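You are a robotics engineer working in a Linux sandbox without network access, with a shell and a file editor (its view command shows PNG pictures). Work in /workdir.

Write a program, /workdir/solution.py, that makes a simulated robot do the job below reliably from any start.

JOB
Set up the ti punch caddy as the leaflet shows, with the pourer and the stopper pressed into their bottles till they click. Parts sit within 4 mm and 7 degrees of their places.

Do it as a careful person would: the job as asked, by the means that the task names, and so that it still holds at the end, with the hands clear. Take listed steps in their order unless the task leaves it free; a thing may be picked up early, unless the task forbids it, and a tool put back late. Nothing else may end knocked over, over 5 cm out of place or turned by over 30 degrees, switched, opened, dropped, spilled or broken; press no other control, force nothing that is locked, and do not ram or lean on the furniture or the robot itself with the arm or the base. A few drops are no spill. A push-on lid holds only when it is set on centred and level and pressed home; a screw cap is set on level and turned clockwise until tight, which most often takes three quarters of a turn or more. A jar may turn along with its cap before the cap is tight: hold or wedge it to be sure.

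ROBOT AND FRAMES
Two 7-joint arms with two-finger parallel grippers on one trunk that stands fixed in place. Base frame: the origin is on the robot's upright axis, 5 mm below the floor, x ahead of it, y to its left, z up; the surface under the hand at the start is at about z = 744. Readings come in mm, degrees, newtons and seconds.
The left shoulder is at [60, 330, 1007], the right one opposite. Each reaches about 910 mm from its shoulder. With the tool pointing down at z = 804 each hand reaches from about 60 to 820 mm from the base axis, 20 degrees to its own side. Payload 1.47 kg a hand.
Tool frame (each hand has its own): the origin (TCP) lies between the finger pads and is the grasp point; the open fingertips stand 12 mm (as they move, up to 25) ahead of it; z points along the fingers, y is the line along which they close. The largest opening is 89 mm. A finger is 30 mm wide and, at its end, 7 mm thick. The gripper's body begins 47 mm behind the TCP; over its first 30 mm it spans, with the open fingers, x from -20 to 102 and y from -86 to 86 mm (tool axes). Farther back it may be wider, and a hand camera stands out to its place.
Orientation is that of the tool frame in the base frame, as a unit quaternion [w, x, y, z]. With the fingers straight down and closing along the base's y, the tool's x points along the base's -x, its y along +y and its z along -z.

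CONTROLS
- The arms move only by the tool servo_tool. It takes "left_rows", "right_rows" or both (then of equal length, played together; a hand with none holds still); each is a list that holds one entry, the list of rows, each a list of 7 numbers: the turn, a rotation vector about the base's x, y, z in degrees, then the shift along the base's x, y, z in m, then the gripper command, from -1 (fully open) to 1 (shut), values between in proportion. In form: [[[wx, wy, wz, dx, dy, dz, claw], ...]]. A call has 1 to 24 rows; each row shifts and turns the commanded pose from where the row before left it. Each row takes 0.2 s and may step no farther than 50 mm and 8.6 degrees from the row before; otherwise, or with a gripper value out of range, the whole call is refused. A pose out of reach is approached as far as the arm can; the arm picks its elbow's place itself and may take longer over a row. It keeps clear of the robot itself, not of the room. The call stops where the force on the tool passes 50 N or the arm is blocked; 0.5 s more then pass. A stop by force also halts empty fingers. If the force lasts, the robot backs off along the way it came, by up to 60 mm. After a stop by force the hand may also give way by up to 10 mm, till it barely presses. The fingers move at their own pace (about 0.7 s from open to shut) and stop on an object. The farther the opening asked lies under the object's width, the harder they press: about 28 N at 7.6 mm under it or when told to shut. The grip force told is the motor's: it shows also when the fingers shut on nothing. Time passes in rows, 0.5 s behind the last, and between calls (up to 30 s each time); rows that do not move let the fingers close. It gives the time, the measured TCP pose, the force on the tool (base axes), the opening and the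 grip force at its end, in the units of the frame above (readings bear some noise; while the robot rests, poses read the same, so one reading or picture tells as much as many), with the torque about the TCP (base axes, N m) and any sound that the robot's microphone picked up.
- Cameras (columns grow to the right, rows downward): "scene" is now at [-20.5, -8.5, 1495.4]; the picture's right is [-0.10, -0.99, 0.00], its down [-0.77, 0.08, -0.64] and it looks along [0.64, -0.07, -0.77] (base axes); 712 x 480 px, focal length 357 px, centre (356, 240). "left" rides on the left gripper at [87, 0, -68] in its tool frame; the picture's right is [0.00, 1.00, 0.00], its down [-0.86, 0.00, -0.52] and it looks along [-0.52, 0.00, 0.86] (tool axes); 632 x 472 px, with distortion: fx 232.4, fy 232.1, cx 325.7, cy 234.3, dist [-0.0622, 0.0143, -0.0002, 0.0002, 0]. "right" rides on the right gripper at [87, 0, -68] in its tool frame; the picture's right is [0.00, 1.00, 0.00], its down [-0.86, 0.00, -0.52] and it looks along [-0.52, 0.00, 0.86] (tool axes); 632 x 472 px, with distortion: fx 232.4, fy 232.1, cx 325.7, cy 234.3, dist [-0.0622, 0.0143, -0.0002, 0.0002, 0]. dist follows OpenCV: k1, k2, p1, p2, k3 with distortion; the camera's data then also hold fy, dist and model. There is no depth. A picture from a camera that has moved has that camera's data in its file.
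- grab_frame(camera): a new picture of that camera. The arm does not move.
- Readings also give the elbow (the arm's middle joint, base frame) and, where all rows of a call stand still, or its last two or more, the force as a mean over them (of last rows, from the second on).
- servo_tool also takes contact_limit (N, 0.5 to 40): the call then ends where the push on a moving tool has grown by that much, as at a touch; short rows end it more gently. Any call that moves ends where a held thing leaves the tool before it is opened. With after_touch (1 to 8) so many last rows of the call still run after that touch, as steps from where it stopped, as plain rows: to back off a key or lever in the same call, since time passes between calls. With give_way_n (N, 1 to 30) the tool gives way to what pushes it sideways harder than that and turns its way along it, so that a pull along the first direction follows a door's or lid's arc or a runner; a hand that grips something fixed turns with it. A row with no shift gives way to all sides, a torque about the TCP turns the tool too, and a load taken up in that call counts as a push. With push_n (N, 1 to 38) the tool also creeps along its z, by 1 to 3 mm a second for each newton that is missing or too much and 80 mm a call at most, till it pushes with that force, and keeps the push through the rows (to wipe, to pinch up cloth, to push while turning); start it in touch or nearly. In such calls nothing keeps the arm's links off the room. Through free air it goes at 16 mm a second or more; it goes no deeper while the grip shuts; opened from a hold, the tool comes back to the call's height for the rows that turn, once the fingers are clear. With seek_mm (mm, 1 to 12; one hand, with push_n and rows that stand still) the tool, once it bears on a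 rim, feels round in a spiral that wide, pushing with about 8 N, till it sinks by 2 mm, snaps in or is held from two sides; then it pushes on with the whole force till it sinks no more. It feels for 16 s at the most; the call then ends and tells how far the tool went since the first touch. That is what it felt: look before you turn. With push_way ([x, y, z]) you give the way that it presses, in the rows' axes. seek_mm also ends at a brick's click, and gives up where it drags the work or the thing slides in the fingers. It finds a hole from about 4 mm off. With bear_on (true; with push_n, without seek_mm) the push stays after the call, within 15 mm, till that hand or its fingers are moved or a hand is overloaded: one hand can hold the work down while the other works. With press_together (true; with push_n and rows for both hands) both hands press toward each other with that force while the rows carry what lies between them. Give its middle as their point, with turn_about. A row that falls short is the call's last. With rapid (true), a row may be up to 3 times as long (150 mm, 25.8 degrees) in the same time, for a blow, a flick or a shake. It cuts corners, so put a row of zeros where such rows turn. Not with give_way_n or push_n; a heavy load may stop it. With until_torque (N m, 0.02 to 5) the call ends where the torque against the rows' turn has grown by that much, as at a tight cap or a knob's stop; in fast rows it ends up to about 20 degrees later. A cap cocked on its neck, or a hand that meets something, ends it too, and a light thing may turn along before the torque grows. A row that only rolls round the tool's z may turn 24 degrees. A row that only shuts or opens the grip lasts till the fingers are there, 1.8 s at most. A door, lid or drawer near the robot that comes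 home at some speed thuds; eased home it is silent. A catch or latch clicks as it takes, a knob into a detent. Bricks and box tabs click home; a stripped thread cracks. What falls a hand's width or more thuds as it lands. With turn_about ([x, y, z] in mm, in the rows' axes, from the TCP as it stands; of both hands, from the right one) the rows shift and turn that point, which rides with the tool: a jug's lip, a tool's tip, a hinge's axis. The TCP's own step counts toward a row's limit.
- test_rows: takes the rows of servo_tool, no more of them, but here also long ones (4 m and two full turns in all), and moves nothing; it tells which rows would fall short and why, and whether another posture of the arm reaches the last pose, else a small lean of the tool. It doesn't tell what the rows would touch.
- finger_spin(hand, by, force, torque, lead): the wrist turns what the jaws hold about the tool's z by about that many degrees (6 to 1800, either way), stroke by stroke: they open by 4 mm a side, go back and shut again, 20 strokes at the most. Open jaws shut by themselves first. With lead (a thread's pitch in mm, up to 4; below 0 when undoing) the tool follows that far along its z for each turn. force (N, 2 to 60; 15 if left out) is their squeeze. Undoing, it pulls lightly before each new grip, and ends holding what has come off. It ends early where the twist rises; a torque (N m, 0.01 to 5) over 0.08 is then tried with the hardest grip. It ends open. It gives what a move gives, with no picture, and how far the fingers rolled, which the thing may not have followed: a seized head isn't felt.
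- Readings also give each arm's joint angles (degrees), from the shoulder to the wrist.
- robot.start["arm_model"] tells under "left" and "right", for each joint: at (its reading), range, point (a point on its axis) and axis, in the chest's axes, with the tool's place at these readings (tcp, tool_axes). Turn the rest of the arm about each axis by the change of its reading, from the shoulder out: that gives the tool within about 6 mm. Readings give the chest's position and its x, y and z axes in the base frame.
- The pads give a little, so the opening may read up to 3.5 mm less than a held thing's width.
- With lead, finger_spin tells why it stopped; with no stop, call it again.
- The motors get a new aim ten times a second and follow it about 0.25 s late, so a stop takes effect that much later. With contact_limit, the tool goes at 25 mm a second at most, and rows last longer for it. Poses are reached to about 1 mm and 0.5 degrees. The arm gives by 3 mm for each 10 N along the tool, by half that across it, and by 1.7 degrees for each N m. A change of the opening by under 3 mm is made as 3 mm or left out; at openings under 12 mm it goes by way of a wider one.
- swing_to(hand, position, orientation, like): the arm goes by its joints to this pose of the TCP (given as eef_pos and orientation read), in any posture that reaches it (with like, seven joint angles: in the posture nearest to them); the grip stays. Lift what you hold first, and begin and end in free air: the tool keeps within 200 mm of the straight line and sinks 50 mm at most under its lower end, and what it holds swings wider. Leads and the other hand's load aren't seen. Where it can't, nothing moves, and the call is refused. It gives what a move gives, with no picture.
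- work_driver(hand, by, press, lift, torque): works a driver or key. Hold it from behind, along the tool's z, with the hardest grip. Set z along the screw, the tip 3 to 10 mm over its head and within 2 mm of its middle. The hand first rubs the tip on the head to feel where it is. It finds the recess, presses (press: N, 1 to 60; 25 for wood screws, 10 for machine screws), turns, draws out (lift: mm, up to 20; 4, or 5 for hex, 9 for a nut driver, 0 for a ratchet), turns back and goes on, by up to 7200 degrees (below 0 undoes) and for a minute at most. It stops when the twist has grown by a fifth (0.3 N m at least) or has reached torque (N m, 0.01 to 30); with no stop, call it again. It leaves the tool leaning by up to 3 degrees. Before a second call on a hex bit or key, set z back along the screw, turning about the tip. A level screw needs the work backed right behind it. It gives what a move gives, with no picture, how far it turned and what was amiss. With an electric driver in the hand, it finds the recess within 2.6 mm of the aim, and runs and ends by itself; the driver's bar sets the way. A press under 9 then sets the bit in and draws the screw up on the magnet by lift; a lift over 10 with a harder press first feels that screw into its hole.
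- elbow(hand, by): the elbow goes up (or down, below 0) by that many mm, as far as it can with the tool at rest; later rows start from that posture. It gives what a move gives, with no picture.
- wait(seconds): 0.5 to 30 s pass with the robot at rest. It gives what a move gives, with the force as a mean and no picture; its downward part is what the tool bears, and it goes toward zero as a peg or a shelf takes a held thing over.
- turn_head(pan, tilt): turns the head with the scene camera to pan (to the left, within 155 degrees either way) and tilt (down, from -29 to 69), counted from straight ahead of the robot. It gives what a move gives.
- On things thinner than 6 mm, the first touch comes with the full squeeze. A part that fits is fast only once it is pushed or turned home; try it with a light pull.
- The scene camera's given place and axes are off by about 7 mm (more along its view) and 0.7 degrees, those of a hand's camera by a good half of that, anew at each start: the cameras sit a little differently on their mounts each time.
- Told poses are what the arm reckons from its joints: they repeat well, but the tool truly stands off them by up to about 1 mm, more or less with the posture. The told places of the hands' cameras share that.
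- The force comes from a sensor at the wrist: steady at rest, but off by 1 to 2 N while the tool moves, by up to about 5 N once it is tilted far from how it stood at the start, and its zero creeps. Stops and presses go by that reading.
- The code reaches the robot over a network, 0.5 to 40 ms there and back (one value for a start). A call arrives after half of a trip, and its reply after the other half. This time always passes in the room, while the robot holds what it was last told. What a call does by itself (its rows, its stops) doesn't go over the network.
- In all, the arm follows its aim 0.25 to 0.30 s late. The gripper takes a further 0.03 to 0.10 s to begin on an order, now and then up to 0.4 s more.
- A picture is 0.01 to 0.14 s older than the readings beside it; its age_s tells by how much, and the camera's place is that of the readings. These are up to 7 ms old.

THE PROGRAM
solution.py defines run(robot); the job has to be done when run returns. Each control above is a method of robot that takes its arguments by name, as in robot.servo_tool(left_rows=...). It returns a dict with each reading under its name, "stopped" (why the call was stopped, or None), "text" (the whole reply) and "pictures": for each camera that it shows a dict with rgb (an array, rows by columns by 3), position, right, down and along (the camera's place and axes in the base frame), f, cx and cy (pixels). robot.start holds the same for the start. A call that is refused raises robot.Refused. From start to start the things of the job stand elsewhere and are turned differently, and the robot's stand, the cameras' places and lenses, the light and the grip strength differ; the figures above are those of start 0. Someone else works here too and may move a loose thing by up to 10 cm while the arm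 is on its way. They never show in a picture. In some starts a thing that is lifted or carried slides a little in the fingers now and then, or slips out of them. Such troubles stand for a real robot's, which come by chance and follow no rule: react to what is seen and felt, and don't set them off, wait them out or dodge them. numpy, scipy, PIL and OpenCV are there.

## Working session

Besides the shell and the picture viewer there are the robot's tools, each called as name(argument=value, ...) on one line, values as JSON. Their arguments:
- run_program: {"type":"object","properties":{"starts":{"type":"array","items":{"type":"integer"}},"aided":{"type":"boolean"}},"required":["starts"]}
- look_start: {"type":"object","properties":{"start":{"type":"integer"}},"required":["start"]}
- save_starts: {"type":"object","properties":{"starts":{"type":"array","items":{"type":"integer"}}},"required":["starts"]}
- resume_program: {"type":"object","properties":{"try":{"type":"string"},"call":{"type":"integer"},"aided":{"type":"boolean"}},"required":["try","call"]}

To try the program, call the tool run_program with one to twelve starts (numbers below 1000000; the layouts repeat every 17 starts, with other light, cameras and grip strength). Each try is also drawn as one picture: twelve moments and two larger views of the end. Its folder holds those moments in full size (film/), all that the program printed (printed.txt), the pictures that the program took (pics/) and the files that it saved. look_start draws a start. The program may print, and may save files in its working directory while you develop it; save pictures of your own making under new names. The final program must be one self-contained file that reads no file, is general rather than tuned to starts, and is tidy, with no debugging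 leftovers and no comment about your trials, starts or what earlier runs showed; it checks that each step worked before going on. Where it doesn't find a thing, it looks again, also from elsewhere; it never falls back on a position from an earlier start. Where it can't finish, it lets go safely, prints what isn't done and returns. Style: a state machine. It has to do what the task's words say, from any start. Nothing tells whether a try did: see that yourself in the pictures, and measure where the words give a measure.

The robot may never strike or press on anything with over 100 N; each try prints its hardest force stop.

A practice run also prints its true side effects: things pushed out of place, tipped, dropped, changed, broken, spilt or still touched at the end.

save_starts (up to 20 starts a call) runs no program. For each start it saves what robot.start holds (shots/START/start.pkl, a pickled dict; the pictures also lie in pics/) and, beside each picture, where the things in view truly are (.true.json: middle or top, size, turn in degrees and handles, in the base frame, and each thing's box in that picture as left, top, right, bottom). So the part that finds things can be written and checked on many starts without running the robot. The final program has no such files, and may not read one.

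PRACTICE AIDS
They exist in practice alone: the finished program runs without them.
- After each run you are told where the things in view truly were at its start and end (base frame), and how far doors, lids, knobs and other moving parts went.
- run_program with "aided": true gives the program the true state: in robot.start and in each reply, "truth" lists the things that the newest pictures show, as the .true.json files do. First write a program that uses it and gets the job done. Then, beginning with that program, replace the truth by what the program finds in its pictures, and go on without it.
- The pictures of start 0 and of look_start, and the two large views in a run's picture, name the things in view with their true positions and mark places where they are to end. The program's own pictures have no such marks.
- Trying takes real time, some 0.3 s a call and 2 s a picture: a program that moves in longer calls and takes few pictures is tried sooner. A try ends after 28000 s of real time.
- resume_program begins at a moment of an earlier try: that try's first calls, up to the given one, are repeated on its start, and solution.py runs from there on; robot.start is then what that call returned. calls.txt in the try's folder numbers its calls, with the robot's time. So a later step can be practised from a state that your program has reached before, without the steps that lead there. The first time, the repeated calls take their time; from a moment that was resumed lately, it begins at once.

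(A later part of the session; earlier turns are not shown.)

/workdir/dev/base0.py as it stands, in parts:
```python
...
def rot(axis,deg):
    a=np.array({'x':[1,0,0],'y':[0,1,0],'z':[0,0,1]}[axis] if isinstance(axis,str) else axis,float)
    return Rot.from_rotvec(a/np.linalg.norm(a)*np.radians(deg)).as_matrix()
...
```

run_program(starts=[6], aided=true)

```text
start 6: the program ran to its end; ended at 103 s after 76 calls; force stops 1, the hardest at 56 N; side effects: none; picture: runs/006_start6/film.png
truly, at the start (base frame, mm): punch caddy middle [637.0, 8.0, 762.0], turned -90.0 degrees; small rum bottle middle [770.0, 56.0, 828.0], turned -57.0 degrees; small syrup bottle middle [641.0, -301.0, 805.0], turned -129.0 degrees; serving lime middle [719.0, -318.0, 755.0], turned -92.0 degrees; small punch glass middle [756.0, 297.0, 778.0], turned 176.0 degrees; forked swizzle stick middle [756.0, -170.0, 751.0], turned -70.0 degrees; rum pourer middle [454.0, -74.0, 755.0], turned -123.0 degrees; syrup stopper middle [471.0, -178.0, 755.0], turned 143.0 degrees; drying block middle [543.0, 0.0, 758.0], turned -89.0 degrees
truly, at the end (base frame, mm): punch caddy middle [637.0, 8.0, 762.0], turned -90.0 degrees; small rum bottle middle [770.0, 56.0, 828.0], turned -57.0 degrees; small syrup bottle middle [641.0, -301.0, 805.0], turned -129.0 degrees; serving lime middle [719.0, -318.0, 755.0], turned -92.0 degrees; small punch glass middle [756.0, 297.0, 778.0], turned 176.0 degrees; forked swizzle stick middle [756.0, -170.0, 751.0], turned -70.0 degrees; rum pourer middle [454.0, -74.0, 755.0], turned -123.0 degrees; syrup stopper middle [471.0, -178.0, 755.0], turned 143.0 degrees; drying block middle [543.0, 0.0, 758.0], turned -89.0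 degrees; leaflet middle [967.0, -19.0, 875.0], turned -89.0 degrees
[-1.7  0.1 -0.8] 0.1 F [-0.7, 1.5, -0.8] q [1.7, 25.3, 3.2, 96.7, 9.1, 27.8, -17.7] t 68.2
move right [ 679.8 -318.   960. ] err [1.  0.2 0.8] 0.2 F [-0.6, 1.0, 0.1] q [7.1, 11.8, -6.0, 116.3, 0.9, 20.9, 0.8] t 70.2
STOP stopped in row 5 (right hand): the force on the tool passed its limit at 56 N (the readings are from after the stop); the commanded pose is now the measured one
move right [ 679.8 -318.   791.9] err [16.3  2.1 44.2] 1.3 F [-0.7, 1.2, 0.9] q [2.6, 27.6, -1.0, 117.6, 4.0, 2.8, -1.9] t 72.0
move right [ 600 -300 1000] err [-0.3 -1.7  1.4] None F [-1.0, 1.2, -0.4] q [9.5, -6.5, -6.4, 132.0, -5.1, 21.7, 7.4] t 73.6
move right [ 420 -330 1100] err [-0.8  0.1  0.6] 0.2 F [0.2, 0.4, 0.2] q [8.7, -23.0, -6.8, 117.4, -2.6, 85.3, 2.7] t 75.3
move left [ 400.2  330.  1099.4] err [-0.2  0.   0.1] 0.0 F [0.0, -0.3, -0.3] q [6.1, -26.3, -4.7, 120.2, -1.8, 86.2, 1.0] t 76.1
move left [600.1 133.4 960. ] err [-0.2  0.4  1.1] 0.3 F [0.1, -0.4, 0.4] q [14.9, 3.6, 5.1, 126.8, -1.5, 18.5, 1.4] t 79.0
move left [600.1 133.4 817.9] err [ 0.2 -0.2 -0.4] 0.3 F [0.5, -0.4, 0.4] q [18.4, 21.8, 0.5, 130.9, -6.9, -3.6, 5.5] t 80.5
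move left [600.3 133.2 960. ] err [ 0.  -0.6 -0.8] 0.2 F [0.3, 0.0, 0.4] q [13.0, 4.0, 7.0, 126.5, -1.4, 18.6, 0.9] t 82.7
move left [637.   74.6 960. ] err [ 0.1 -0.1 -0.2] 0.3 F [0.1, 0.0, -0.1] q [13.9, 34.2, 14.7, 71.7, -8.4, 75.3, -61.6] t 85.5
move left [637.   74.6 832.8] err [0.1 0.2 1.4] 0.2 F [0.4, -0.4, -0.5] q [13.6, 39.8, 13.7, 83.8, -10.4, 57.6, -60.0] t 87.7
move left [637.1  74.8 960. ] err [ 0.1 -0.5 -0.5] 0.2 F [0.9, -0.2, -0.5] q [13.7, 34.0, 15.0, 72.3, -8.6, 74.8, -61.4] t 89.1
move left [506.1  13.4 960. ] err [-0.3 -0.1  1.1] 0.3 F [0.1, -0.2, -0.1] q [22.4, -0.8, 13.7, 130.8, -22.5, 21.2, 35.0] t 91.6
move left [506.1  13.4 809.9] err [ 1.3 -0.2  0.1] 0.2 F [0.0, -0.3, -0.2] q [32.9, 20.0, -2.8, 128.0, -70.1, 4.9, 79.3] t 93.0
move left [560 130 950] err [-1.2  1.   0.1] 0.2 F [0.1, 0.2, -0.5] q [0.9, 14.6, 23.1, 102.8, -6.3, 63.8, 16.1] t 94.8
move left [560 130 950] err [ 0.4 -0.7 -0.3] 0.1 F [0.6, 0.0, -0.4] q [9.4, 14.4, 13.8, 102.2, -3.7, 63.9, 94.4] t 97.5
move left [560 130 950] err [-0.1  0.3 -0.2] 0.4 F [0.3, -0.4, -0.4] q [11.2, 2.0, 9.4, 124.7, 8.1, 33.9, 159.6] t 100.2
move left [680 120 860] err [ 0.5  0.3 -0.4] 0.5 F [0.8, -0.5, 0.1] q [10.3, 29.2, 8.1, 105.1, 9.1, 22.9, 153.9] t 101.7
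move left [715  95 920] err [-0.3  0.2 -0.4] 0.1 F [0.2, 0.0, -0.3] q [13.3, 30.9, 6.1, 91.6, 7.4, 33.9, 157.6] t 102.7
```

```bash
cd /workdir/runs/006_start6; python3 -c "
import pickle,numpy as np
from PIL import Image
L=pickle.load(open('log.pkl','rb'))
print([(i,l[0]) for i,l in enumerate(L)])
ids=[1,2,3,4,5,14,10,11,12]
im=Image.new('RGB',(480*3,480*3))
for k,i in enumerate(ids):
    h=80 if i not in(4,5,12) else 48
    im.paste(Image.fromarray(L[i][4]['rgb']).crop((328-h,230-h,328+h,230+h)).resize((480,480),Image.BICUBIC),((k%3)*480,(k//3)*480))
im.save('/tmp/a.png')
def sheet(ids,fn):
    im=Image.new('RGB',(632*2,472*((len(ids)+1)//2)))
    for k,i in enumerate(ids): im.paste(Image.fromarray(L[i][4]['rgb']),((k%2)*632,(k//2)*472))
    im.save(fn)
sheet([6,9,19,20],'/tmp/b.png')
"
```

```text
[(0, 'over'), (1, 'pourer'), (2, 'pourer'), (3, 'pourer'), (4, 'stopper'), (5, 'stopper'), (6, 'caddy'), (7, 'caddy'), (8, 'caddy'), (9, 'caddy'), (10, 'syrup'), (11, 'syrup'), (12, 'syrup'), (13, 'stick'), (14, 'fork'), (15, 'lime'), (16, 'caddy'), (17, 'caddy'), (18, 'block'), (19, 'rum'), (20, 'rum')]
```

View /tmp/a.png

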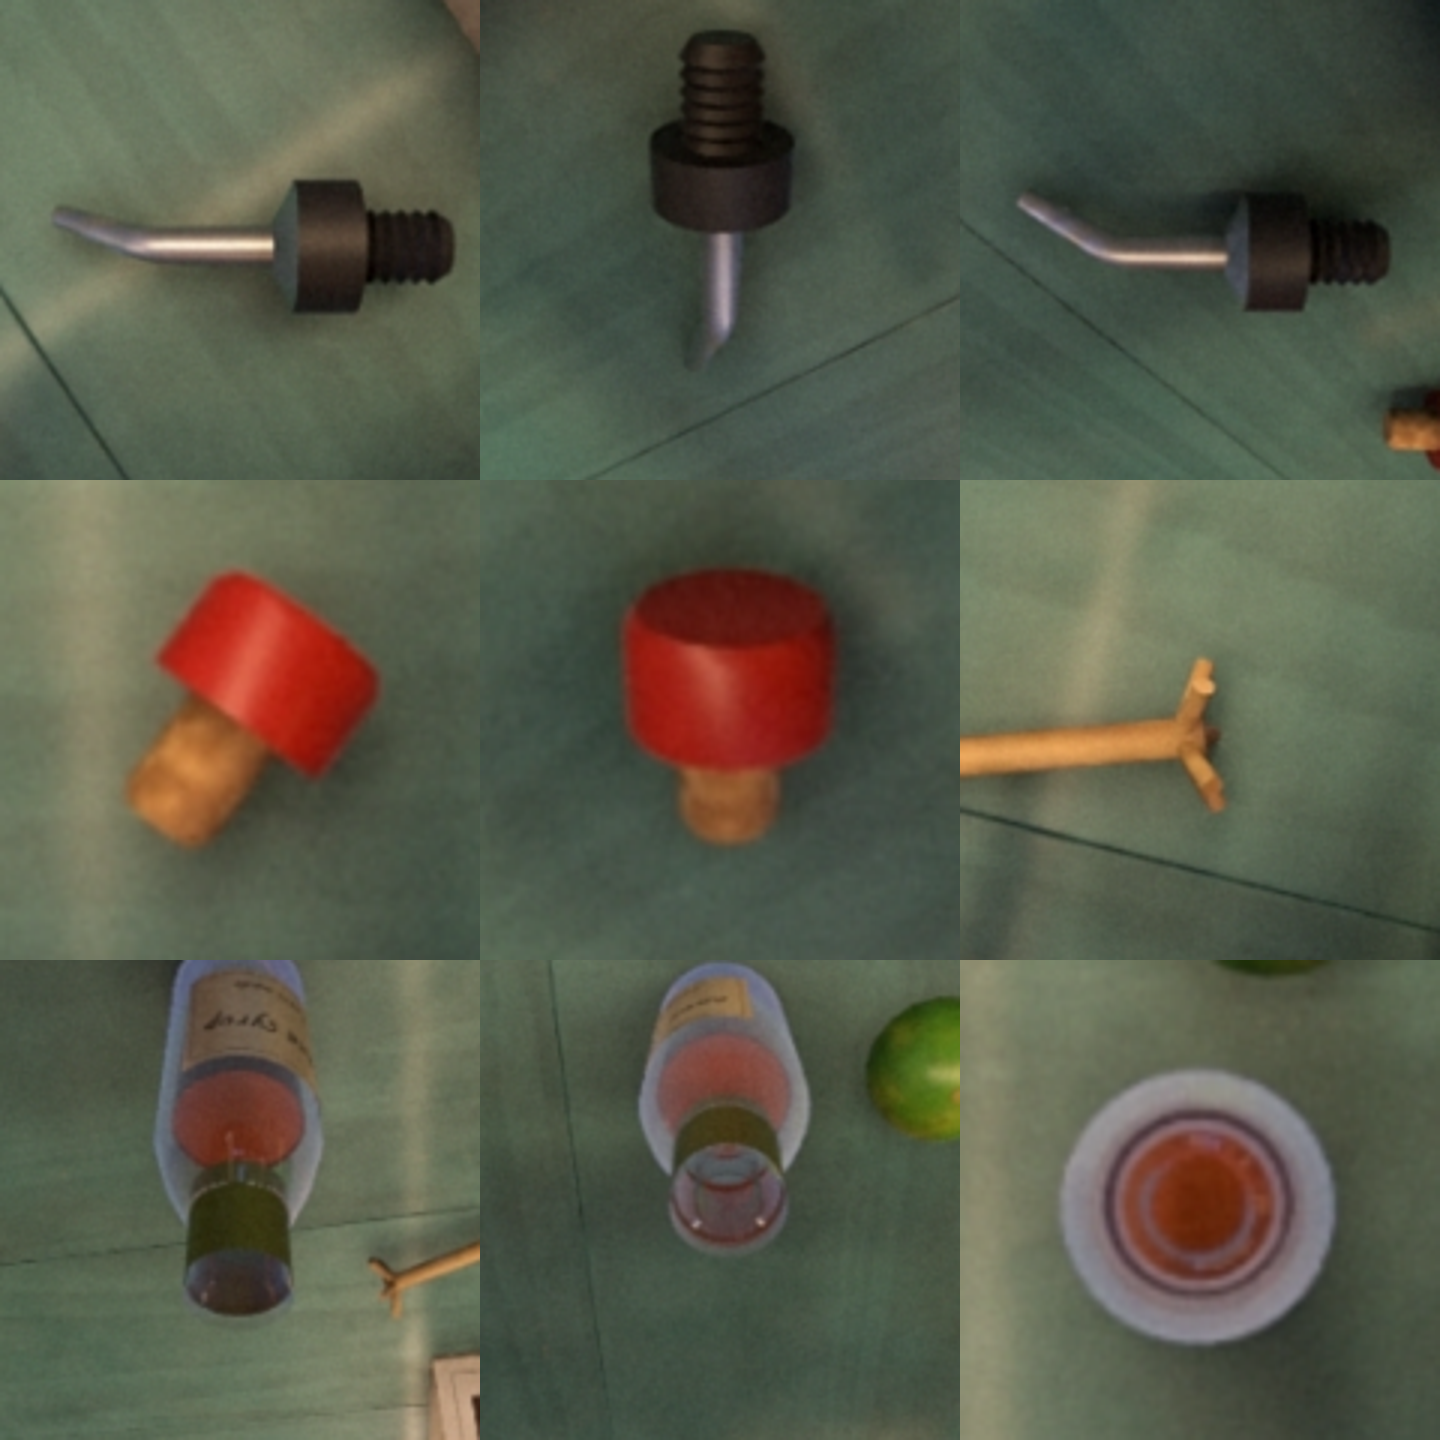

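View /tmp/b.png

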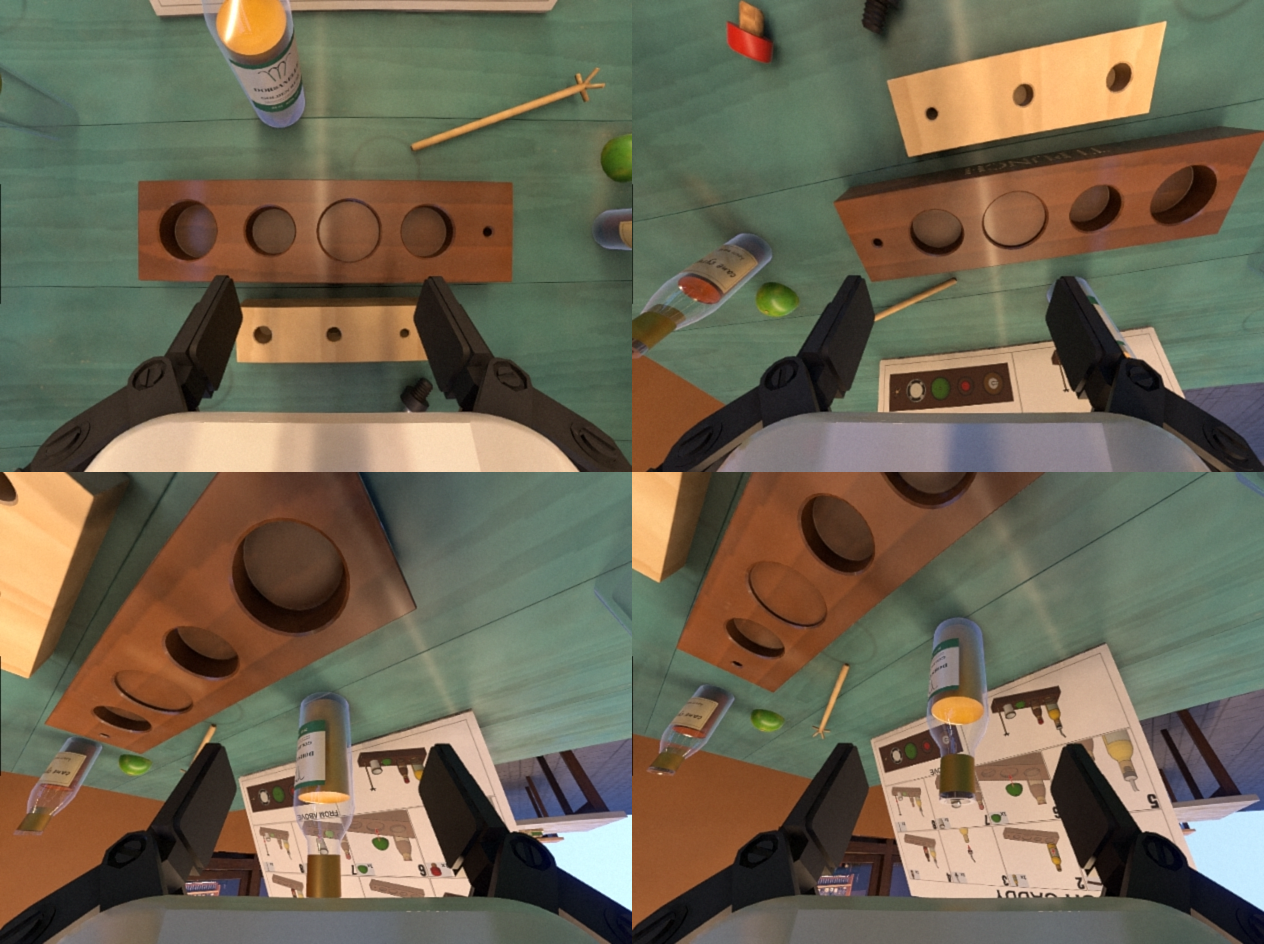

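```bash
cd /workdir
python3 - <<'E'
import pickle,numpy as np
np.set_printoptions(precision=3,suppress=True,linewidth=150)
L=pickle.load(open('runs/006_start6/log.pkl','rb'))
for n,h,(p,R),w,pic in L[::2]:
    print(n,h,R.T@(pic['position']-p),R.T@pic['along'],R.T@pic['right'],pic['age_s'])
from scipy.spatial.transform import Rotation as Rot
for s in range(0,17,3):
    d=pickle.load(open(f'shots/{s}/start.pkl','rb'))
    for h in ('left','right'):
        q=d[h+'_orientation'];R=Rot.from_quat(q[1:]+q[:1]).as_matrix();pic=d['pictures'][h]
        print(s,h,R.T@(pic['position']-d[h+'_eef_pos']),R.T@pic['along'],pic['f'],pic['fy'],pic['cx'],pic['cy'],pic['dist'])
E
```

```text
over right [ 87.454   0.486 -68.853] [-0.519 -0.     0.855] [0.    1.    0.001] 0.044
pourer right [ 87.123   0.131 -68.883] [-0.518  0.001  0.855] [ 0.002  1.    -0.   ] 0.053
stopper right [ 87.426  -0.263 -68.833] [-0.518 -0.001  0.855] [0.    1.    0.002] 0.041
caddy right [ 87.619   0.832 -69.268] [-0.516 -0.002  0.856] [-0.001  1.     0.002] 0.029
caddy right [ 87.023   0.576 -69.187] [-0.516 -0.001  0.856] [0.    1.    0.001] 0.029
syrup right [ 87.38    0.829 -69.203] [-0.516  0.001  0.856] [ 0.001  1.    -0.   ] 0.03
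syrup right [ 87.054   0.525 -68.911] [-0.517 -0.001  0.856] [-0.     1.     0.001] 0.046
fork right [ 87.129   0.415 -69.216] [-0.519 -0.001  0.855] [-0.     1.     0.001] 0.027
caddy left [ 88.274   0.469 -68.325] [-0.519 -0.     0.855] [0.001 1.    0.001] 0.044
block left [ 87.354   0.247 -68.06 ] [-0.519 -0.003  0.855] [-0.001  1.     0.003] 0.034
rum left [ 88.038  -0.174 -68.606] [-0.518  0.001  0.856] [ 0.001  1.    -0.001] 0.044
0 left [ 87.9   0.5 -68.4] [-0.517 -0.001  0.856] 232.4 232.1 325.7 234.3 [-0.062  0.014 -0.     0.     0.   ]
0 right [ 86.961   0.674 -69.174] [-0.517 -0.     0.856] 232.4 232.1 325.7 234.3 [-0.062  0.014 -0.     0.     0.   ]
3 left [ 88.063   0.2   -68.476] [-0.517  0.     0.856] 232.4 232.1 325.7 234.3 [-0.062  0.014 -0.     0.     0.   ]
3 right [ 87.6     0.314 -69.2  ] [-0.518  0.     0.856] 232.4 232.1 325.7 234.3 [-0.062  0.014 -0.     0.     0.   ]
6 left [ 88.1   0.2 -68.6] [-0.516  0.002  0.857] 232.4 232.1 325.7 234.3 [-0.062  0.014 -0.     0.     0.   ]
6 right [ 87.561   0.675 -68.975] [-0.516 -0.     0.857] 232.4 232.1 325.7 234.3 [-0.062  0.014 -0.     0.     0.   ]
9 left [ 88.2    0.24 -68.4 ] [-0.518  0.001  0.855] 232.4 232.1 325.7 234.3 [-0.062  0.014 -0.     0.     0.   ]
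9 right [ 87.399   0.675 -69.   ] [-0.517 -0.     0.856] 232.4 232.1 325.7 234.3 [-0.062  0.014 -0.     0.     0.   ]
12 left [ 87.963   0.276 -68.576] [-0.517 -0.001  0.856] 232.4 232.1 325.7 234.3 [-0.062  0.014 -0.     0.     0.   ]
12 right [ 87.201   0.464 -68.999] [-0.517 -0.002  0.856] 232.4 232.1 325.7 234.3 [-0.062  0.014 -0.     0.     0.   ]
15 left [ 88.1     0.124 -68.4  ] [-0.517  0.002  0.856] 232.4 232.1 325.7 234.3 [-0.062  0.014 -0.     0.     0.   ]
15 right [ 87.101   0.152 -69.   ] [-0.517  0.002  0.856] 232.4 232.1 325.7 234.3 [-0.062  0.014 -0.     0.     0.   ]
```

```bash
cd /workdir; cat > dev/metro.py <<'E'
import pickle,numpy as np,cv2,sys
sys.path.insert(0,'/workdir/dev')
from base0 import *
np.set_printoptions(precision=2,suppress=True,linewidth=170)
MP=np.array([87.5,0.3,-68.7]); MR=np.array([[0,-.856,-.517],[1,0,0],[0,-.517,.856]]); MR=Rot.from_matrix(MR).as_matrix()
class V:
    def __init__(s,rec,use_cam=True):
        s.name,s.h,(p,R),s.w,pic=rec
        s.rgb=pic['rgb']; s.img=cv2.GaussianBlur(s.rgb.astype(np.float32),(0,0),0.5)
        s.Rc=Rot.from_matrix(np.c_[pic['right'],pic['down'],pic['along']]).as_matrix()
        s.Rt=s.Rc@MR.T
        s.pc=pic['position'] if use_cam else p+s.Rt@MP
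        s.pt=s.pc-s.Rt@MP; s.ptold=p; s.pic=pic
    def cam(s,m):
        return s.pc+s.Rc@m[:3], s.Rc@Rot.from_rotvec(np.radians(m[3:6])).as_matrix()
    def proj(s,P,m):
        p,R=s.cam(m); c=(P-p)@R; z=np.maximum(c[...,2],1); x=c[...,0]/z;y=c[...,1]/z
        k1,k2,p1,p2,_=s.pic['dist']; r2=x*x+y*y; g=1+k1*r2+k2*r2*r2
        return np.stack([(x*g+2*p1*x*y+p2*(r2+2*x*x))*s.pic['f']+s.pic['cx'],(y*g+p1*(r2+2*y*y)+2*p2*x*y)*s.pic['fy']+s.pic['cy']],-1)
    def ray(s,uv,m):
        p,R=s.cam(m); K=np.array([[s.pic['f'],0,s.pic['cx']],[0,s.pic['fy'],s.pic['cy']],[0,0,1]])
        n=cv2.undistortPointsIter(np.array(uv,float).reshape(-1,1,2),K,s.pic['dist'],None,None,(3,50,1e-9))[:,0]
        return p,np.c_[n,np.ones(len(n))]@R.T
def seg(a,b,n,e=.06):
    a=np.array(a,float);b=np.array(b,float);t=np.linspace(e,1-e,n)[:,None]
    return a+(b-a)*t,np.tile((b-a)/np.linalg.norm(b-a),(n,1))
def circ(c,r,n):
    a=np.arange(n)*2*np.pi/n
    return np.array(c)+r*np.c_[np.cos(a),np.sin(a),0*a],np.c_[-np.sin(a),np.cos(a),0*a]
def cat(L): return np.vstack([l[0] for l in L]),np.vstack([l[1] for l in L])
def search(img,uv,n,reach):
    t=np.arange(-reach-1,reach+1.01,.5); tan=np.c_[-n[:,1],n[:,0]]
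    prof=0
    for o in(-1,0,1):
        g=(uv+o*tan)[:,None]+n[:,None]*t[None,:,None]
        prof=prof+cv2.remap(img,g[...,0].astype(np.float32),g[...,1].astype(np.float32),cv2.INTER_CUBIC,borderMode=cv2.BORDER_REPLICATE)/3
    g=np.linalg.norm(prof[:,2:]-prof[:,:-2],axis=2); t=t[1:-1]
    pk=(g[:,1:-1]>=g[:,2:])&(g[:,1:-1]>=g[:,:-2])
    k=np.argmax(pk*g[:,1:-1]*np.exp(-(t[1:-1]/reach)**2),1)+1; i=np.arange(len(k))
    a,b,c=g[i,k-1],g[i,k],g[i,k+1]
    return t[k]+.25*np.clip((a-c)/np.minimum(a-2*b+c,-1e-6),-1,1),b*pk[i,k-1]
def fit(curves,x0,sig,reaches=(6,4,2.5,2,1.5,1.5),mask=True,gmin=6,show=None):
    x=np.array(x0,float);x0=x.copy();sig=np.array(sig,float)
    for reach in reaches:
        C=curves(x);N=[];Q=[];W=[]
        for v,uv,uv2 in C:
            t=uv2-uv;t/=np.linalg.norm(t,axis=1)[:,None]+1e-9;n=np.c_[t[:,1],-t[:,0]]
            uvc=np.clip(uv,-50,1000)
            d,g=search(v.img,uvc,n,reach)
            ok=(uv[:,0]>5)&(uv[:,0]<626)&(uv[:,1]>5)&(uv[:,1]<466)&(g>gmin)
            if mask: ok&=~((uv[:,1]>395)|((uv[:,1]>262)&(abs(uv[:,0]-328)>78)&(abs(uv[:,0]-328)<125+(uv[:,1]-262)*1.2)))
            N.append(n);Q.append(uv+n*d[:,None]);W.append(ok*np.minimum(g/20,1))
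        N=np.vstack(N);Q=np.vstack(Q);W=np.hstack(W)
        res=lambda x:np.where(W>0,((np.vstack([c[1] for c in curves(x)])-Q)*N).sum(1),0)
        r=res(x);J=np.stack([(res(x+1e-3*e)-r)/1e-3 for e in np.eye(len(x))],1)
        dx=0*x
        for it in range(8):
            w=W/(1+((r+J@dx)/(reach/4))**2)**2/.5**2
            H=J.T@(J*w[:,None])+np.diag(1/sig**2)
            dx=-np.linalg.solve(H,J.T@(w*r)+(x-x0)/sig**2)
        x=x+dx
    r=res(x); print('n',(W>0).sum(),'med',np.median(abs(r[W>0])).round(3),'inl',(abs(r[W>0])<.7).mean().round(2))
    return x,np.sqrt(np.diag(np.linalg.inv(H)))
def draw(C,fn,crop=None,sc=2,cols=2):
    ims=[]
    for v,uv,_ in C:
        if crop is None: x0,y0,x1,y1=0,0,632,472
        elif np.isscalar(crop):
            c=((uv.min(0)+uv.max(0))/2).astype(int); x0,y0,x1,y1=c[0]-crop,c[1]-crop,c[0]+crop,c[1]+crop
        else: x0,y0,x1,y1=crop
        im=cv2.warpAffine(v.rgb,np.array([[sc,0,-x0*sc],[0,sc,-y0*sc]],float),((x1-x0)*sc,(y1-y0)*sc),flags=cv2.INTER_CUBIC)
        for u in np.clip((uv-[x0,y0])*sc,-9,5000): cv2.circle(im,(int(round(u[0])),int(round(u[1]))),1,(0,255,255),-1)
        ims.append(im)
    while len(ims)%cols: ims.append(0*ims[0])
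    cv2.imwrite(fn,np.vstack([np.hstack(ims[i:i+cols]) for i in range(0,len(ims),cols)])[...,::-1])
L5=pickle.load(open('/workdir/runs/005_start6/log.pkl','rb'));L6=pickle.load(open('/workdir/runs/006_start6/log.pkl','rb'))
def rect(a,b,z,n1=30,n2=10): return [seg((-a,-b,z),(a,-b,z),n1),seg((a,-b,z),(a,b,z),n2),seg((a,b,z),(-a,b,z),n1),seg((-a,b,z),(-a,-b,z),n2)]
E
cat > dev/m1.py <<'E'
from metro import *
for use_cam in (False,True):
    Vs=[V(r,use_cam) for r in L6+L5[19:]]
    def curves(x):
        h=x[19:29].reshape(5,2); g=x[29:35].reshape(3,2); d=x[35:]
        P,T=cat(rect(168+d[0],45+d[1],38)+[circ((a,0,38),r,24 if r>10 else 10) for a,r in h]); R=rot('z',x[15]); P=P@R.T+[x[13],x[14],x[12]];T=T@R.T
        P2,T2=cat(rect(90+d[2],26+d[3],30,16,6)+[circ((a,0,30),r,10) for a,r in g]); R=rot('z',x[18]); P=np.vstack([P,P2@R.T+[x[16],x[17],x[12]]]);T=np.vstack([T,T2@R.T])
        return [(v,v.proj(P,m),v.proj(P+.1*T,m)) for v in Vs for m in [x[:6] if v.h=='left' else x[6:12]]]
    x0=[0]*12+[743,637,8,-90,543,0,-89]+[-123,27.5,-50,22.5,19,28,86,24,142,5]+[-62,9,6,7.5,72,5]+[0]*4
    sig=[4,4,4,.5,.5,.5]*2+[2]*7+[3]*16+[1]*4
    x,s=fit(curves,x0,sig,(10,8,6,4,2.5,2,1.5,1.5))
    print(x[:6],x[6:12],x[12:19],x[19:29],x[29:],s[:13],sep='\n')
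np.save('/workdir/dev/x6.npy',x)
C=curves(x);draw([C[i] for i in(16,17)],'/tmp/a.png',sc=1)
E
cd dev; time python3 m1.py
```

```text
n 2781 med 0.315 inl 0.74
[-1.64  5.04  8.97 -0.08 -0.06 -0.19]
[-2.23  1.08  1.11 -0.27  0.22 -0.22]
[741.03 637.32   8.35 -89.87 543.05   0.34 -89.05]
[-121.11   26.98  -47.34   22.03   18.91   27.07   88.26   23.32  143.55    3.83]
[-64.52   8.45   0.15   6.81  65.01   4.09  -0.35  -0.39  -0.2   -0.14]
[0.06 0.08 0.08 0.02 0.01 0.01 0.06 0.08 0.07 0.02 0.01 0.01 0.08]
n 2701 med 0.334 inl 0.75
[-1.85  5.76  9.28 -0.09 -0.04 -0.19]
[-2.45  0.83  1.71 -0.24  0.22 -0.2 ]
[741.   637.36   8.5  -89.89 543.26   0.17 -89.  ]
[-120.83   26.95  -46.89   22.01   18.94   26.91   88.62   23.49  143.75    3.93]
[-64.75   8.29   0.02   6.76  68.88  -0.    -0.54  -0.47  -0.17  -0.15]
[0.06 0.09 0.08 0.02 0.01 0.01 0.06 0.08 0.07 0.02 0.01 0.01 0.08]
real	0m2.580s
user	0m4.169s
sys	0m0.291s
```

View /tmp/a.png

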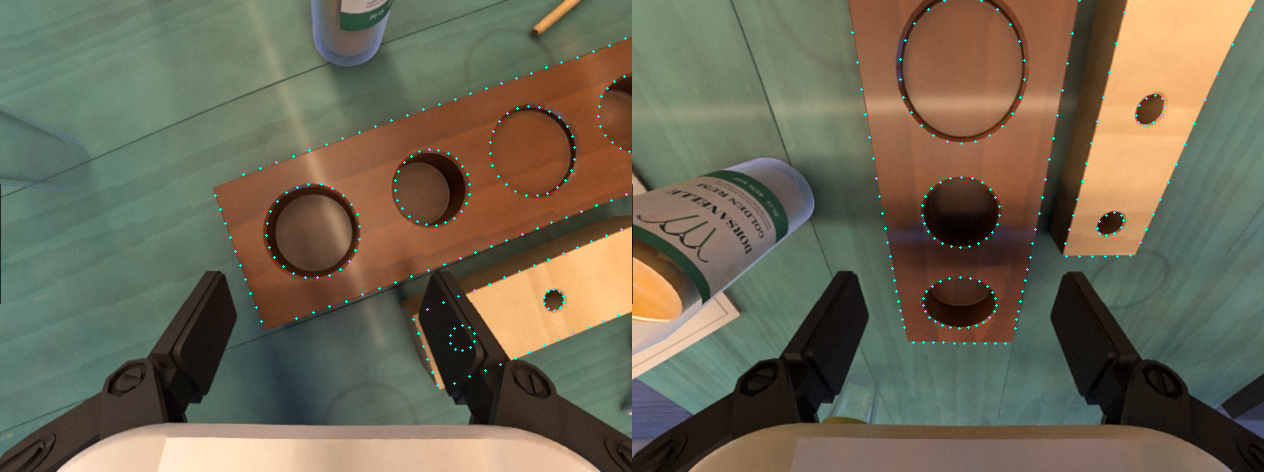

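```bash
cd /workdir/dev; python3 -c "
from metro import *
def z(rgb,x0,y0,x1,y1,sc):
    im=cv2.warpAffine(rgb,np.array([[sc,0,-x0*sc],[0,sc,-y0*sc]],float),((x1-x0)*sc,(y1-y0)*sc),flags=cv2.INTER_CUBIC)
    return (255*(im/255.)**.55).astype(np.uint8)
a=z(L6[14][4]['rgb'],130,250,270,430,5); b=z(L5[16][4]['rgb'],250,250,400,430,5)
cv2.imwrite('/tmp/a.png',np.hstack([a,b])[...,::-1])
"
```

```text
(no output)
```

View /tmp/a.png

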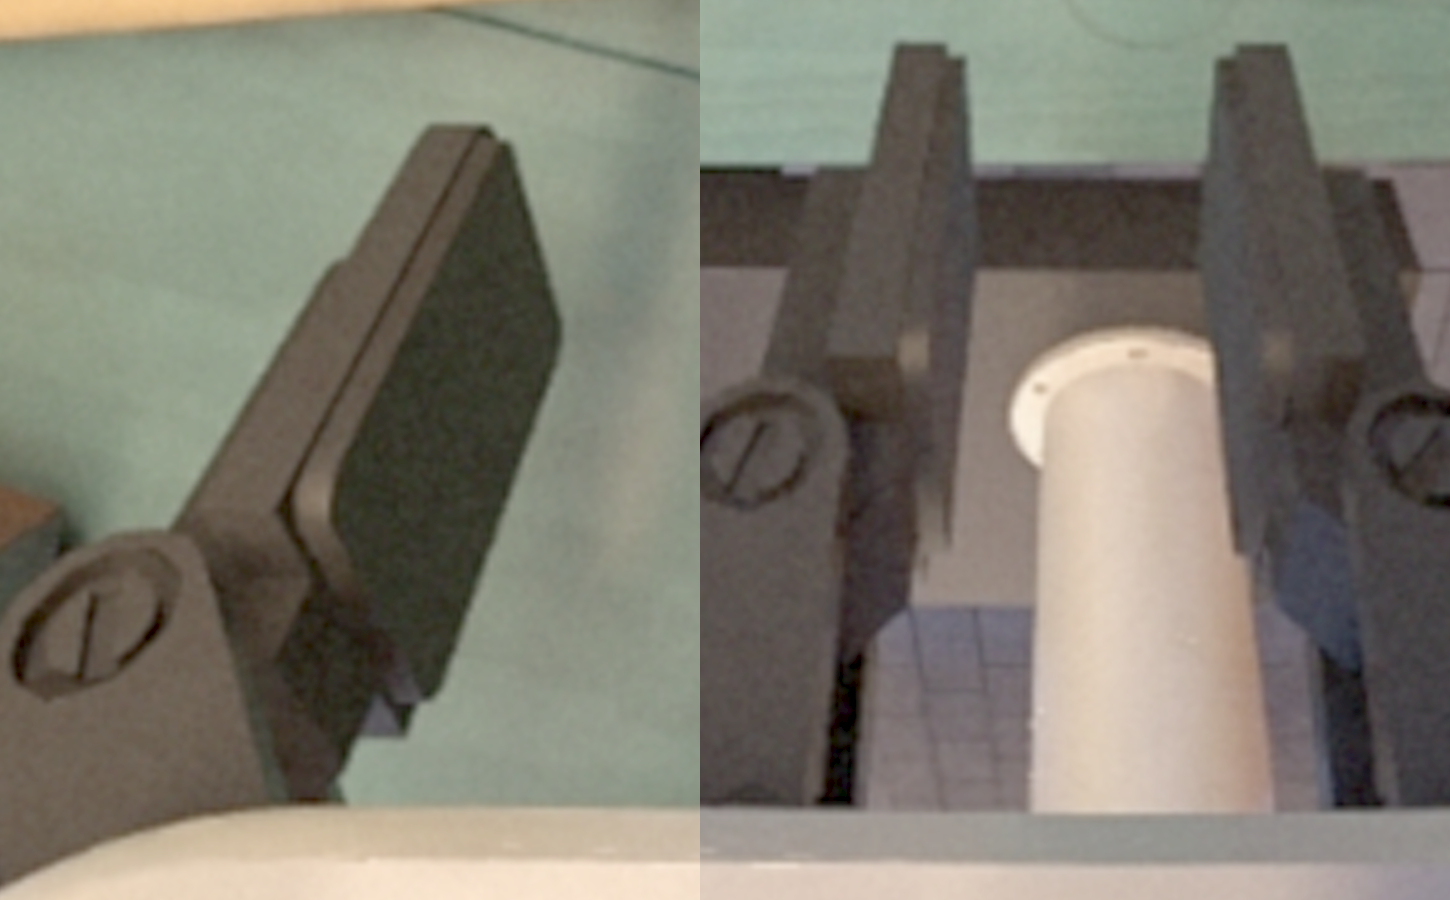

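```bash
cd /workdir/dev; cat > m2.py <<'E'
from metro import *
def finger(w,zt,f):
    a,b,c,t0,k,bx=f;L=[]
    for s in(-1,1):
        y=s*w/2
        L+=[seg((-9,y,zt-a),(9,y,zt-a),10),seg((-b,y,zt-8),(-b,y,zt-36),14),seg((c,y+s*3,zt),(c,y+s*6,zt),4),seg((c,y+s*(t0+k*2),zt-2),(c,y+s*(t0+k*14),zt-14),8)]
    L.append(seg((bx,-20,-47),(bx,20,-47),14))
    return cat(L)
if __name__=='__main__':
  for use_cam in (False,True):
    Vs=[V(r,use_cam) for r in L6+L5[19:]]; Vs=[v for i,v in enumerate(Vs) if i in(0,6,7,8,9,10,12,13,16,17,18,19,20,21,24)]
    Fs=[V(r) for r in [L6[14],L6[11],L6[12],L6[1],L5[20],L5[19],L6[17]]+L5[14:18]]
    xp=np.load('x6.npy')
    def curves(x):
        h=x[19:29].reshape(5,2); g=x[29:35].reshape(3,2); d=x[35:39]
        P,T=cat(rect(168+d[0],45+d[1],38)+[circ((a,0,38),r,24 if r>10 else 10) for a,r in h]); R=rot('z',x[15]); P=P@R.T+[x[13],x[14],x[12]];T=T@R.T
        P2,T2=cat(rect(90+d[2],26+d[3],30,16,6)+[circ((a,0,30),r,10) for a,r in g]); R=rot('z',x[18]); P=np.vstack([P,P2@R.T+[x[16],x[17],x[12]]]);T=np.vstack([T,T2@R.T])
        C=[]
        sc=lambda uv:(uv-[325.7,234.3])*(1+x[50]/100)+[325.7,234.3]+x[51:53]
        for i,v in enumerate(Vs):
            m=x[:6] if v.h=='left' else x[6:12]; e=x[53+6*i:59+6*i]; m=m+np.r_[v.Rc.T@e[:3],v.Rc.T@e[3:]]
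            uv=sc(v.proj(P,m));uv2=sc(v.proj(P+.1*T,m))
            C.append((v,uv,uv2))
        for i,v in enumerate(Fs):
            m=x[:6] if v.h=='left' else x[6:12]
            P,T=finger(v.w,x[45+max(0,i-6)],x[39:45]);P=P@v.Rt.T+v.pt;T=T@v.Rt.T
            C.append((v,sc(v.proj(P,m)),sc(v.proj(P+.1*T,m))))
        return C
    xp[33:35]=65,4
    x0=np.r_[xp,1,15,16,7,.05,37,12,19,22,23.5,24.5,0,0,0,np.zeros(6*len(Vs))]
    sig=[4,4,4,.5,.5,.5]*2+[2]*7+[3]*16+[1]*4+[1,1,1,1,.1,5]+[2]*5+[1,.01,.01]+[.7,.7,.7,.1,.1,.1]*len(Vs)
    x,s=fit(curves,x0,sig,(8,6,4,2.5,2,1.5,1.5,1.5),mask=False)
    print(x[:6],x[6:12],x[12:19],x[19:29],x[29:39],x[39:45],x[45:53],s[:13],s[39:53],sep='\n'); e=x[53:].reshape(-1,6); print(e.std(0))
  print(e.T)
  np.save('x6b.npy',x)
  C=curves(x);draw([C[i] for i in(15,19,23,25)],'/tmp/a.png',crop=(190,245,470,435),sc=2)
E
time python3 m2.py
```

```text
n 3540 med 0.145 inl 0.88
[-0.78  5.05  8.88 -0.   -0.16 -0.15]
[-1.76  1.73  1.43 -0.07  0.08 -0.25]
[739.93 637.31   8.24 -89.88 542.77  -0.28 -89.06]
[-121.2    26.85  -47.16   22.14   19.2    26.98   88.83   23.37  144.19    3.93]
[-64.91   8.42   0.01   6.86  64.9    4.11   0.21  -0.26   0.18   0.02]
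[-1.09 14.67 15.68  6.94  0.   33.97]
[10.8  19.71 22.57 23.46 23.45  0.1  -0.   -0.  ]
[0.11 0.31 0.55 0.05 0.05 0.03 0.1  0.33 0.56 0.06 0.04 0.03 0.57]
[0.12 0.23 0.24 0.07 0.01 1.34 0.57 0.58 0.58 0.58 0.58 0.14 0.01 0.01]
[0.41 0.49 0.3  0.05 0.05 0.04]
n 3543 med 0.145 inl 0.88
[-0.75  4.98  9.02 -0.03 -0.17 -0.14]
[-1.72  1.72  1.55 -0.05  0.07 -0.24]
[739.82 637.38   8.17 -89.89 542.86  -0.38 -89.06]
[-121.19   26.88  -47.1    22.14   19.23   26.97   88.84   23.32  144.08    3.91]
[-64.91   8.42   0.     6.86  64.85   4.11   0.13  -0.28   0.13   0.01]
[-1.1  14.75 15.6   6.94  0.   35.27]
[10.98 19.9  22.76 23.65 23.64  0.17 -0.   -0.  ]
[0.11 0.32 0.56 0.06 0.05 0.03 0.1  0.33 0.57 0.06 0.04 0.03 0.57]
[0.12 0.23 0.24 0.07 0.01 1.32 0.58 0.59 0.59 0.59 0.59 0.14 0.01 0.01]
[0.49 0.53 0.5  0.05 0.05 0.04]
[[-0.32 -0.33  0.39 -0.22 -0.65 -0.69  0.06  0.79 -0.11  1.02  0.32  0.36  0.2  -0.63 -0.12]
 [-0.72 -0.28 -0.17  0.02 -0.55  0.33  0.64  0.47  1.04  0.41 -0.21 -0.79 -0.53 -0.1   0.56]
 [ 0.19 -0.83 -0.49 -0.47 -0.29 -0.24 -0.17  0.87 -0.5   0.5   0.9   0.05 -0.03  0.23  0.43]
 [-0.08 -0.03 -0.03  0.03 -0.04 -0.    0.08  0.07  0.01  0.07  0.03 -0.1   0.03  0.01  0.03]
 [ 0.02  0.05 -0.02 -0.    0.02  0.07 -0.05  0.02  0.01 -0.1  -0.12  0.01 -0.    0.05 -0.  ]
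 [-0.04  0.   -0.02 -0.01  0.02  0.07 -0.06 -0.08 -0.    0.05  0.05 -0.    0.    0.01 -0.03]]
real	0m9.850s
user	0m11.838s
sys	0m0.196s
```

View /tmp/a.png

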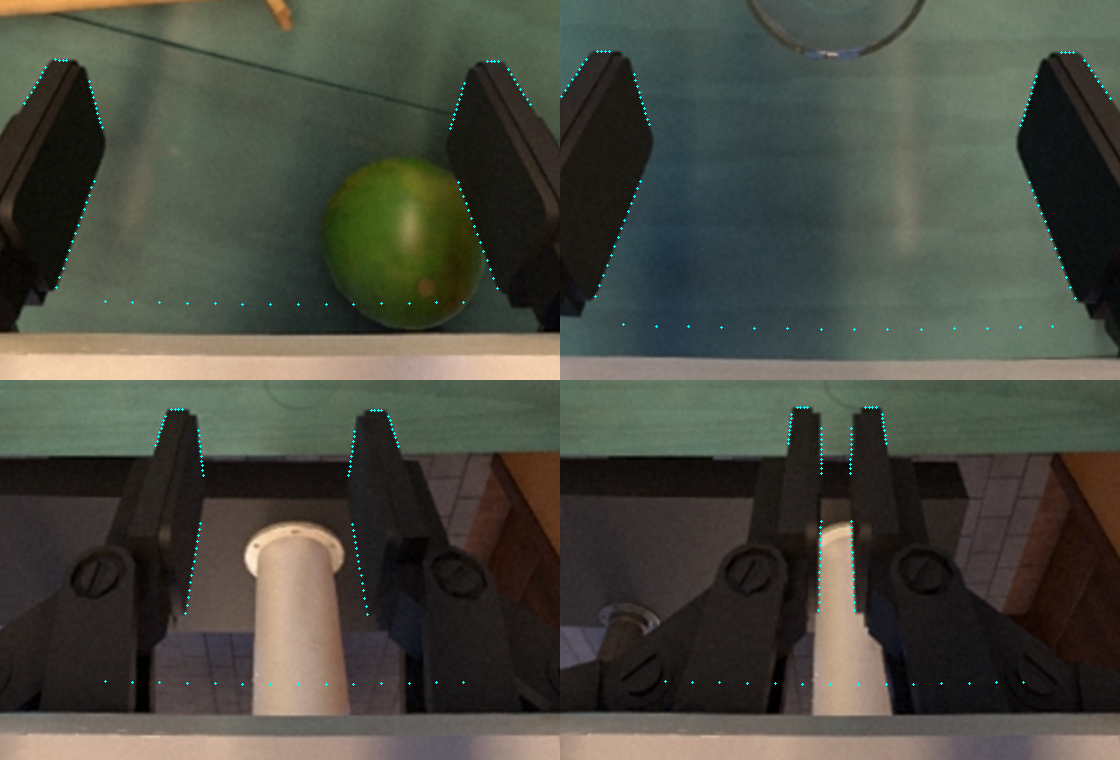

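```bash
cd /workdir/dev; sed -i 's/1,15,16,7,.05,37,12/0,15,16,7,.0,31,12/; s/y=s\*w\/2$/y=s*(w\/2+k)/; s/t0+k\*2/t0/; s/t0+k\*14/t0/; s/\[1,1,1,1,.1,5\]/[1,1,1,1,1,5]/; s/for use_cam in (False,True)/for use_cam in (False,)/; s/  print(e.T)//; s/+\[1,.01,.01\]/+[.01,.01,.01]/' m2.py; python3 m2.py
cat > m3.py <<'E'
from metro import *
xb=np.load('x6b.npy'); M={'left':xb[:6],'right':xb[6:12]}; TZ=xb[12]
def unit(v): return v/np.linalg.norm(v,axis=-1,keepdims=True)
def outline(pieces,eye,counts=None):
    P=[];T=[];own=[];hulls=[]
    mid=np.mean([p[0] for p in pieces],0); f=unit(mid-eye); e1=unit(np.cross(f,[.3,.5,.8])); e2=np.cross(f,e1); D=np.linalg.norm(mid-eye)
    flat=lambda X:(np.c_[(X-eye)@e1,(X-eye)@e2]*D/((X-eye)@f)[:,None]).astype(np.float32)
    for k,(a,b,ra,rb,n) in enumerate(pieces):
        a=np.array(a,float);b=np.array(b,float);l=np.linalg.norm(b-a);u=(b-a)/l
        h=(eye-a)@u; v=eye-a-h*u; d=np.linalg.norm(v); v/=d; w=np.cross(u,v)
        c=np.clip((ra+(rb-ra)*h/l)/d,-1,1); sn=np.sqrt(1-c*c)
        for s in(-1,1):
            m=c*v+s*sn*w; p,t=seg(a+ra*m,b+rb*m,n,.15);P.append(p);T.append(t);own+=[k]*n
        an=np.arange(24)*np.pi/12; ring=np.cos(an)[:,None]*v+np.sin(an)[:,None]*w
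        rings=np.vstack([a+ra*ring,b+rb*ring]);P.append(rings);T.append(np.vstack([np.cross(u,ring)]*2));own+=[k]*48
        hulls.append(cv2.convexHull(flat(rings)))
    P=np.vstack(P);T=np.vstack(T)
    if counts is not None: return P,T,counts
    F=flat(P)
    keep=np.array([all(cv2.pointPolygonTest(hl,(float(q[0]),float(q[1])),True)<(0.03 if j==o else -.5) for j,hl in enumerate(hulls)) for q,o in zip(F,own)])
    return P,T,keep
def go(name,recs,model,x0,sig,crop,sc,reaches=(5,3,2,1.5,1.5)):
    Vs=[V(r,False) for r in recs]; n=len(x0); x=np.r_[x0,np.zeros(3*len(Vs))]; sig=list(sig)+[.4]*3*len(Vs)
    for rep in range(2):
        keeps={}
        def curves(x):
            p,R,pcs=model(x[:n]);C=[]
            for i,v in enumerate(Vs):
                m=M[v.h]+np.r_[x[n+3*i:n+3*i+3],0,0,0]
                P,T,keeps[i]=outline(pcs,R.T@(v.cam(m)[0]-p),keeps.get(i));P=P[keeps[i]]@R.T+p;T=T[keeps[i]]@R.T
                C.append((v,v.proj(P,m),v.proj(P+.1*T,m)))
            return C
        x[n:]=0
        x,s=fit(curves,x,sig,reaches if rep==0 else (2,1.5,1.5),gmin=4)
    print(name,x[:n]); draw(curves(x),f'/tmp/{name}.png',crop,sc,len(Vs)); return x[:n]
Z=lambda z:(0,0,z)
def lying(x): return np.array(x[:3]),rot('z',x[3])@rot('y',90+x[4])@rot('z',x[5])
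if __name__=='__main__':
    go('pourer',[L6[i] for i in(1,2,3,4)],lambda x:(*lying(x),[(Z(x[6]),Z(x[6]+3),x[7]-2,x[7],2),(Z(x[6]+3),Z(0),x[7],x[7],8),(Z(0),Z(x[8]),x[9],x[9],8),(Z(x[8]),Z(x[10]),x[9],4,4),(Z(x[10]),Z(x[11]),x[12],x[12],12),(Z(x[11]),(x[13],0,x[14]),x[12],x[15],10)]),
       [467,-57,753,-213+360,0,30,-18,7,13,13,18,43,3.3,13,61,2.2] if 0 else [472,-86,753,147,0,-35,-18,7,13,13,18,43,3.3,13,61,2.2],[5,5,1,10,2,30]+[1]*10,80,2,(8,5,3,2,1.5))
    go('stopper',[L6[i] for i in(4,5,1,3)],lambda x:(*lying(x),[(Z(x[6]),Z(x[6]+3),x[10],x[7],2),(Z(x[6]+3),Z(0),x[7],x[7],8),(Z(0),Z(x[8]-2),x[9],x[9],8),(Z(x[8]-2),Z(x[8]),x[9],x[11],1)]),
       [471,-178,752,-37,0,0,-14,6,15,12,5,10.5],[5,5,1,10,2,.01]+[1]*6,40,4)
    def stick(x):
        pc=[(Z(0),Z(4),x[10],x[7],2),(Z(4),Z(x[6]),x[7],x[7],30)]
        for k in range(5):
            a=k*2*np.pi/5; pc.append((Z(x[6]),(x[8]*np.cos(a),x[8]*np.sin(a),x[9]),2.2,1.7,5))
        return (*lying(x),pc)
    go('stick',[L6[i] for i in(13,14,12,6)],stick,[723,-79,744,-70,-3,0,186,3.5,15,192,2.5],[5,5,1,10,2,20]+[1]*5,160,1)
    def bottle(x): return np.array([x[0],x[1],TZ]),np.eye(3),[(Z(0),Z(x[2]),x[3],x[3],20),(Z(x[2]),Z(x[4]),x[3],x[5],2),(Z(x[6]),Z(x[7]),x[8],x[8],10)]
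    go('syrup',[L6[i] for i in(10,11,9,20)],bottle,[641,-301,75,21,100,10,103,125,10.5],[3,3]+[2]*7,80,2)
    go('rum',[L6[i] for i in(20,19,0)]+[L5[19]],bottle,[770,56,110,26,140,12,145,170,12.5],[3,3]+[2]*7,160,1)
    def glass(x): return np.array([x[0],x[1],TZ]),np.eye(3),[(Z(0),Z(x[2]),x[3],x[4],20)]
    go('glass',[L5[i] for i in(19,20,21,22)],glass,[756,297,70,22,28],[3,3]+[2]*3,80,2)
    cv2.imwrite('/tmp/a.png',np.vstack([cv2.imread(f'/tmp/{n}.png') for n in('pourer','stopper','stick','syrup','glass')]))
E
time python3 m3.py
```

```text
n 3688 med 0.143 inl 0.88
[-0.78  5.31  8.59  0.06 -0.16 -0.16]
[-1.83  1.72  1.26 -0.14  0.12 -0.25]
[740.27 637.21   8.12 -89.89 542.62  -0.33 -89.07]
[-121.29   26.84  -47.25   22.14   19.11   26.99   88.84   23.49  144.3     3.94]
[-64.91   8.42  -0.01   6.85  64.92   4.1    0.34  -0.23   0.23   0.03]
[-1.27 14.88 15.72  6.85  0.11 27.07]
[10.46 19.43 22.28 23.16 23.13  0.   -0.   -0.  ]
[0.11 0.26 0.43 0.05 0.05 0.03 0.1  0.3  0.47 0.05 0.04 0.03 0.49]
[0.13 0.23 0.23 0.06 0.04 1.3  0.47 0.5  0.5  0.5  0.5  0.01 0.01 0.01]
[0.41 0.5  0.28 0.05 0.04 0.03]
n 432 med 0.263 inl 0.79
n 453 med 0.216 inl 0.78
pourer [471.97 -85.86 755.13 147.46  -1.5  -32.28 -18.02   6.84  12.12  12.68  15.72  41.99   1.41  13.22  59.6    2.03]
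n 147 med 0.131 inl 0.91
n 153 med 0.11 inl 0.92
stopper [ 471.56 -178.01  754.09  -36.33   -0.75    0.    -14.84    5.97   13.99   11.7     4.93   10.19]
n 600 med 0.179 inl 0.87
n 598 med 0.17 inl 0.87
stick [723.4  -78.64 745.01 -69.81  -3.44  -0.15 185.02   3.52  15.01 191.4    2.24]
n 330 med 0.135 inl 0.86
n 333 med 0.138 inl 0.87
syrup [ 641.65 -301.4    73.41   21.15  100.91    9.4   103.27  122.11   11.18]
n 354 med 0.171 inl 0.83
n 339 med 0.162 inl 0.83
rum [768.74  55.65 108.35  26.11 140.12  12.41 142.45 168.75  12.41]
n 181 med 0.175 inl 0.9
n 181 med 0.171 inl 0.91
glass [755.82 296.56  69.57  20.8   28.17]
real	0m3.361s
user	0m3.497s
sys	0m0.088s
```

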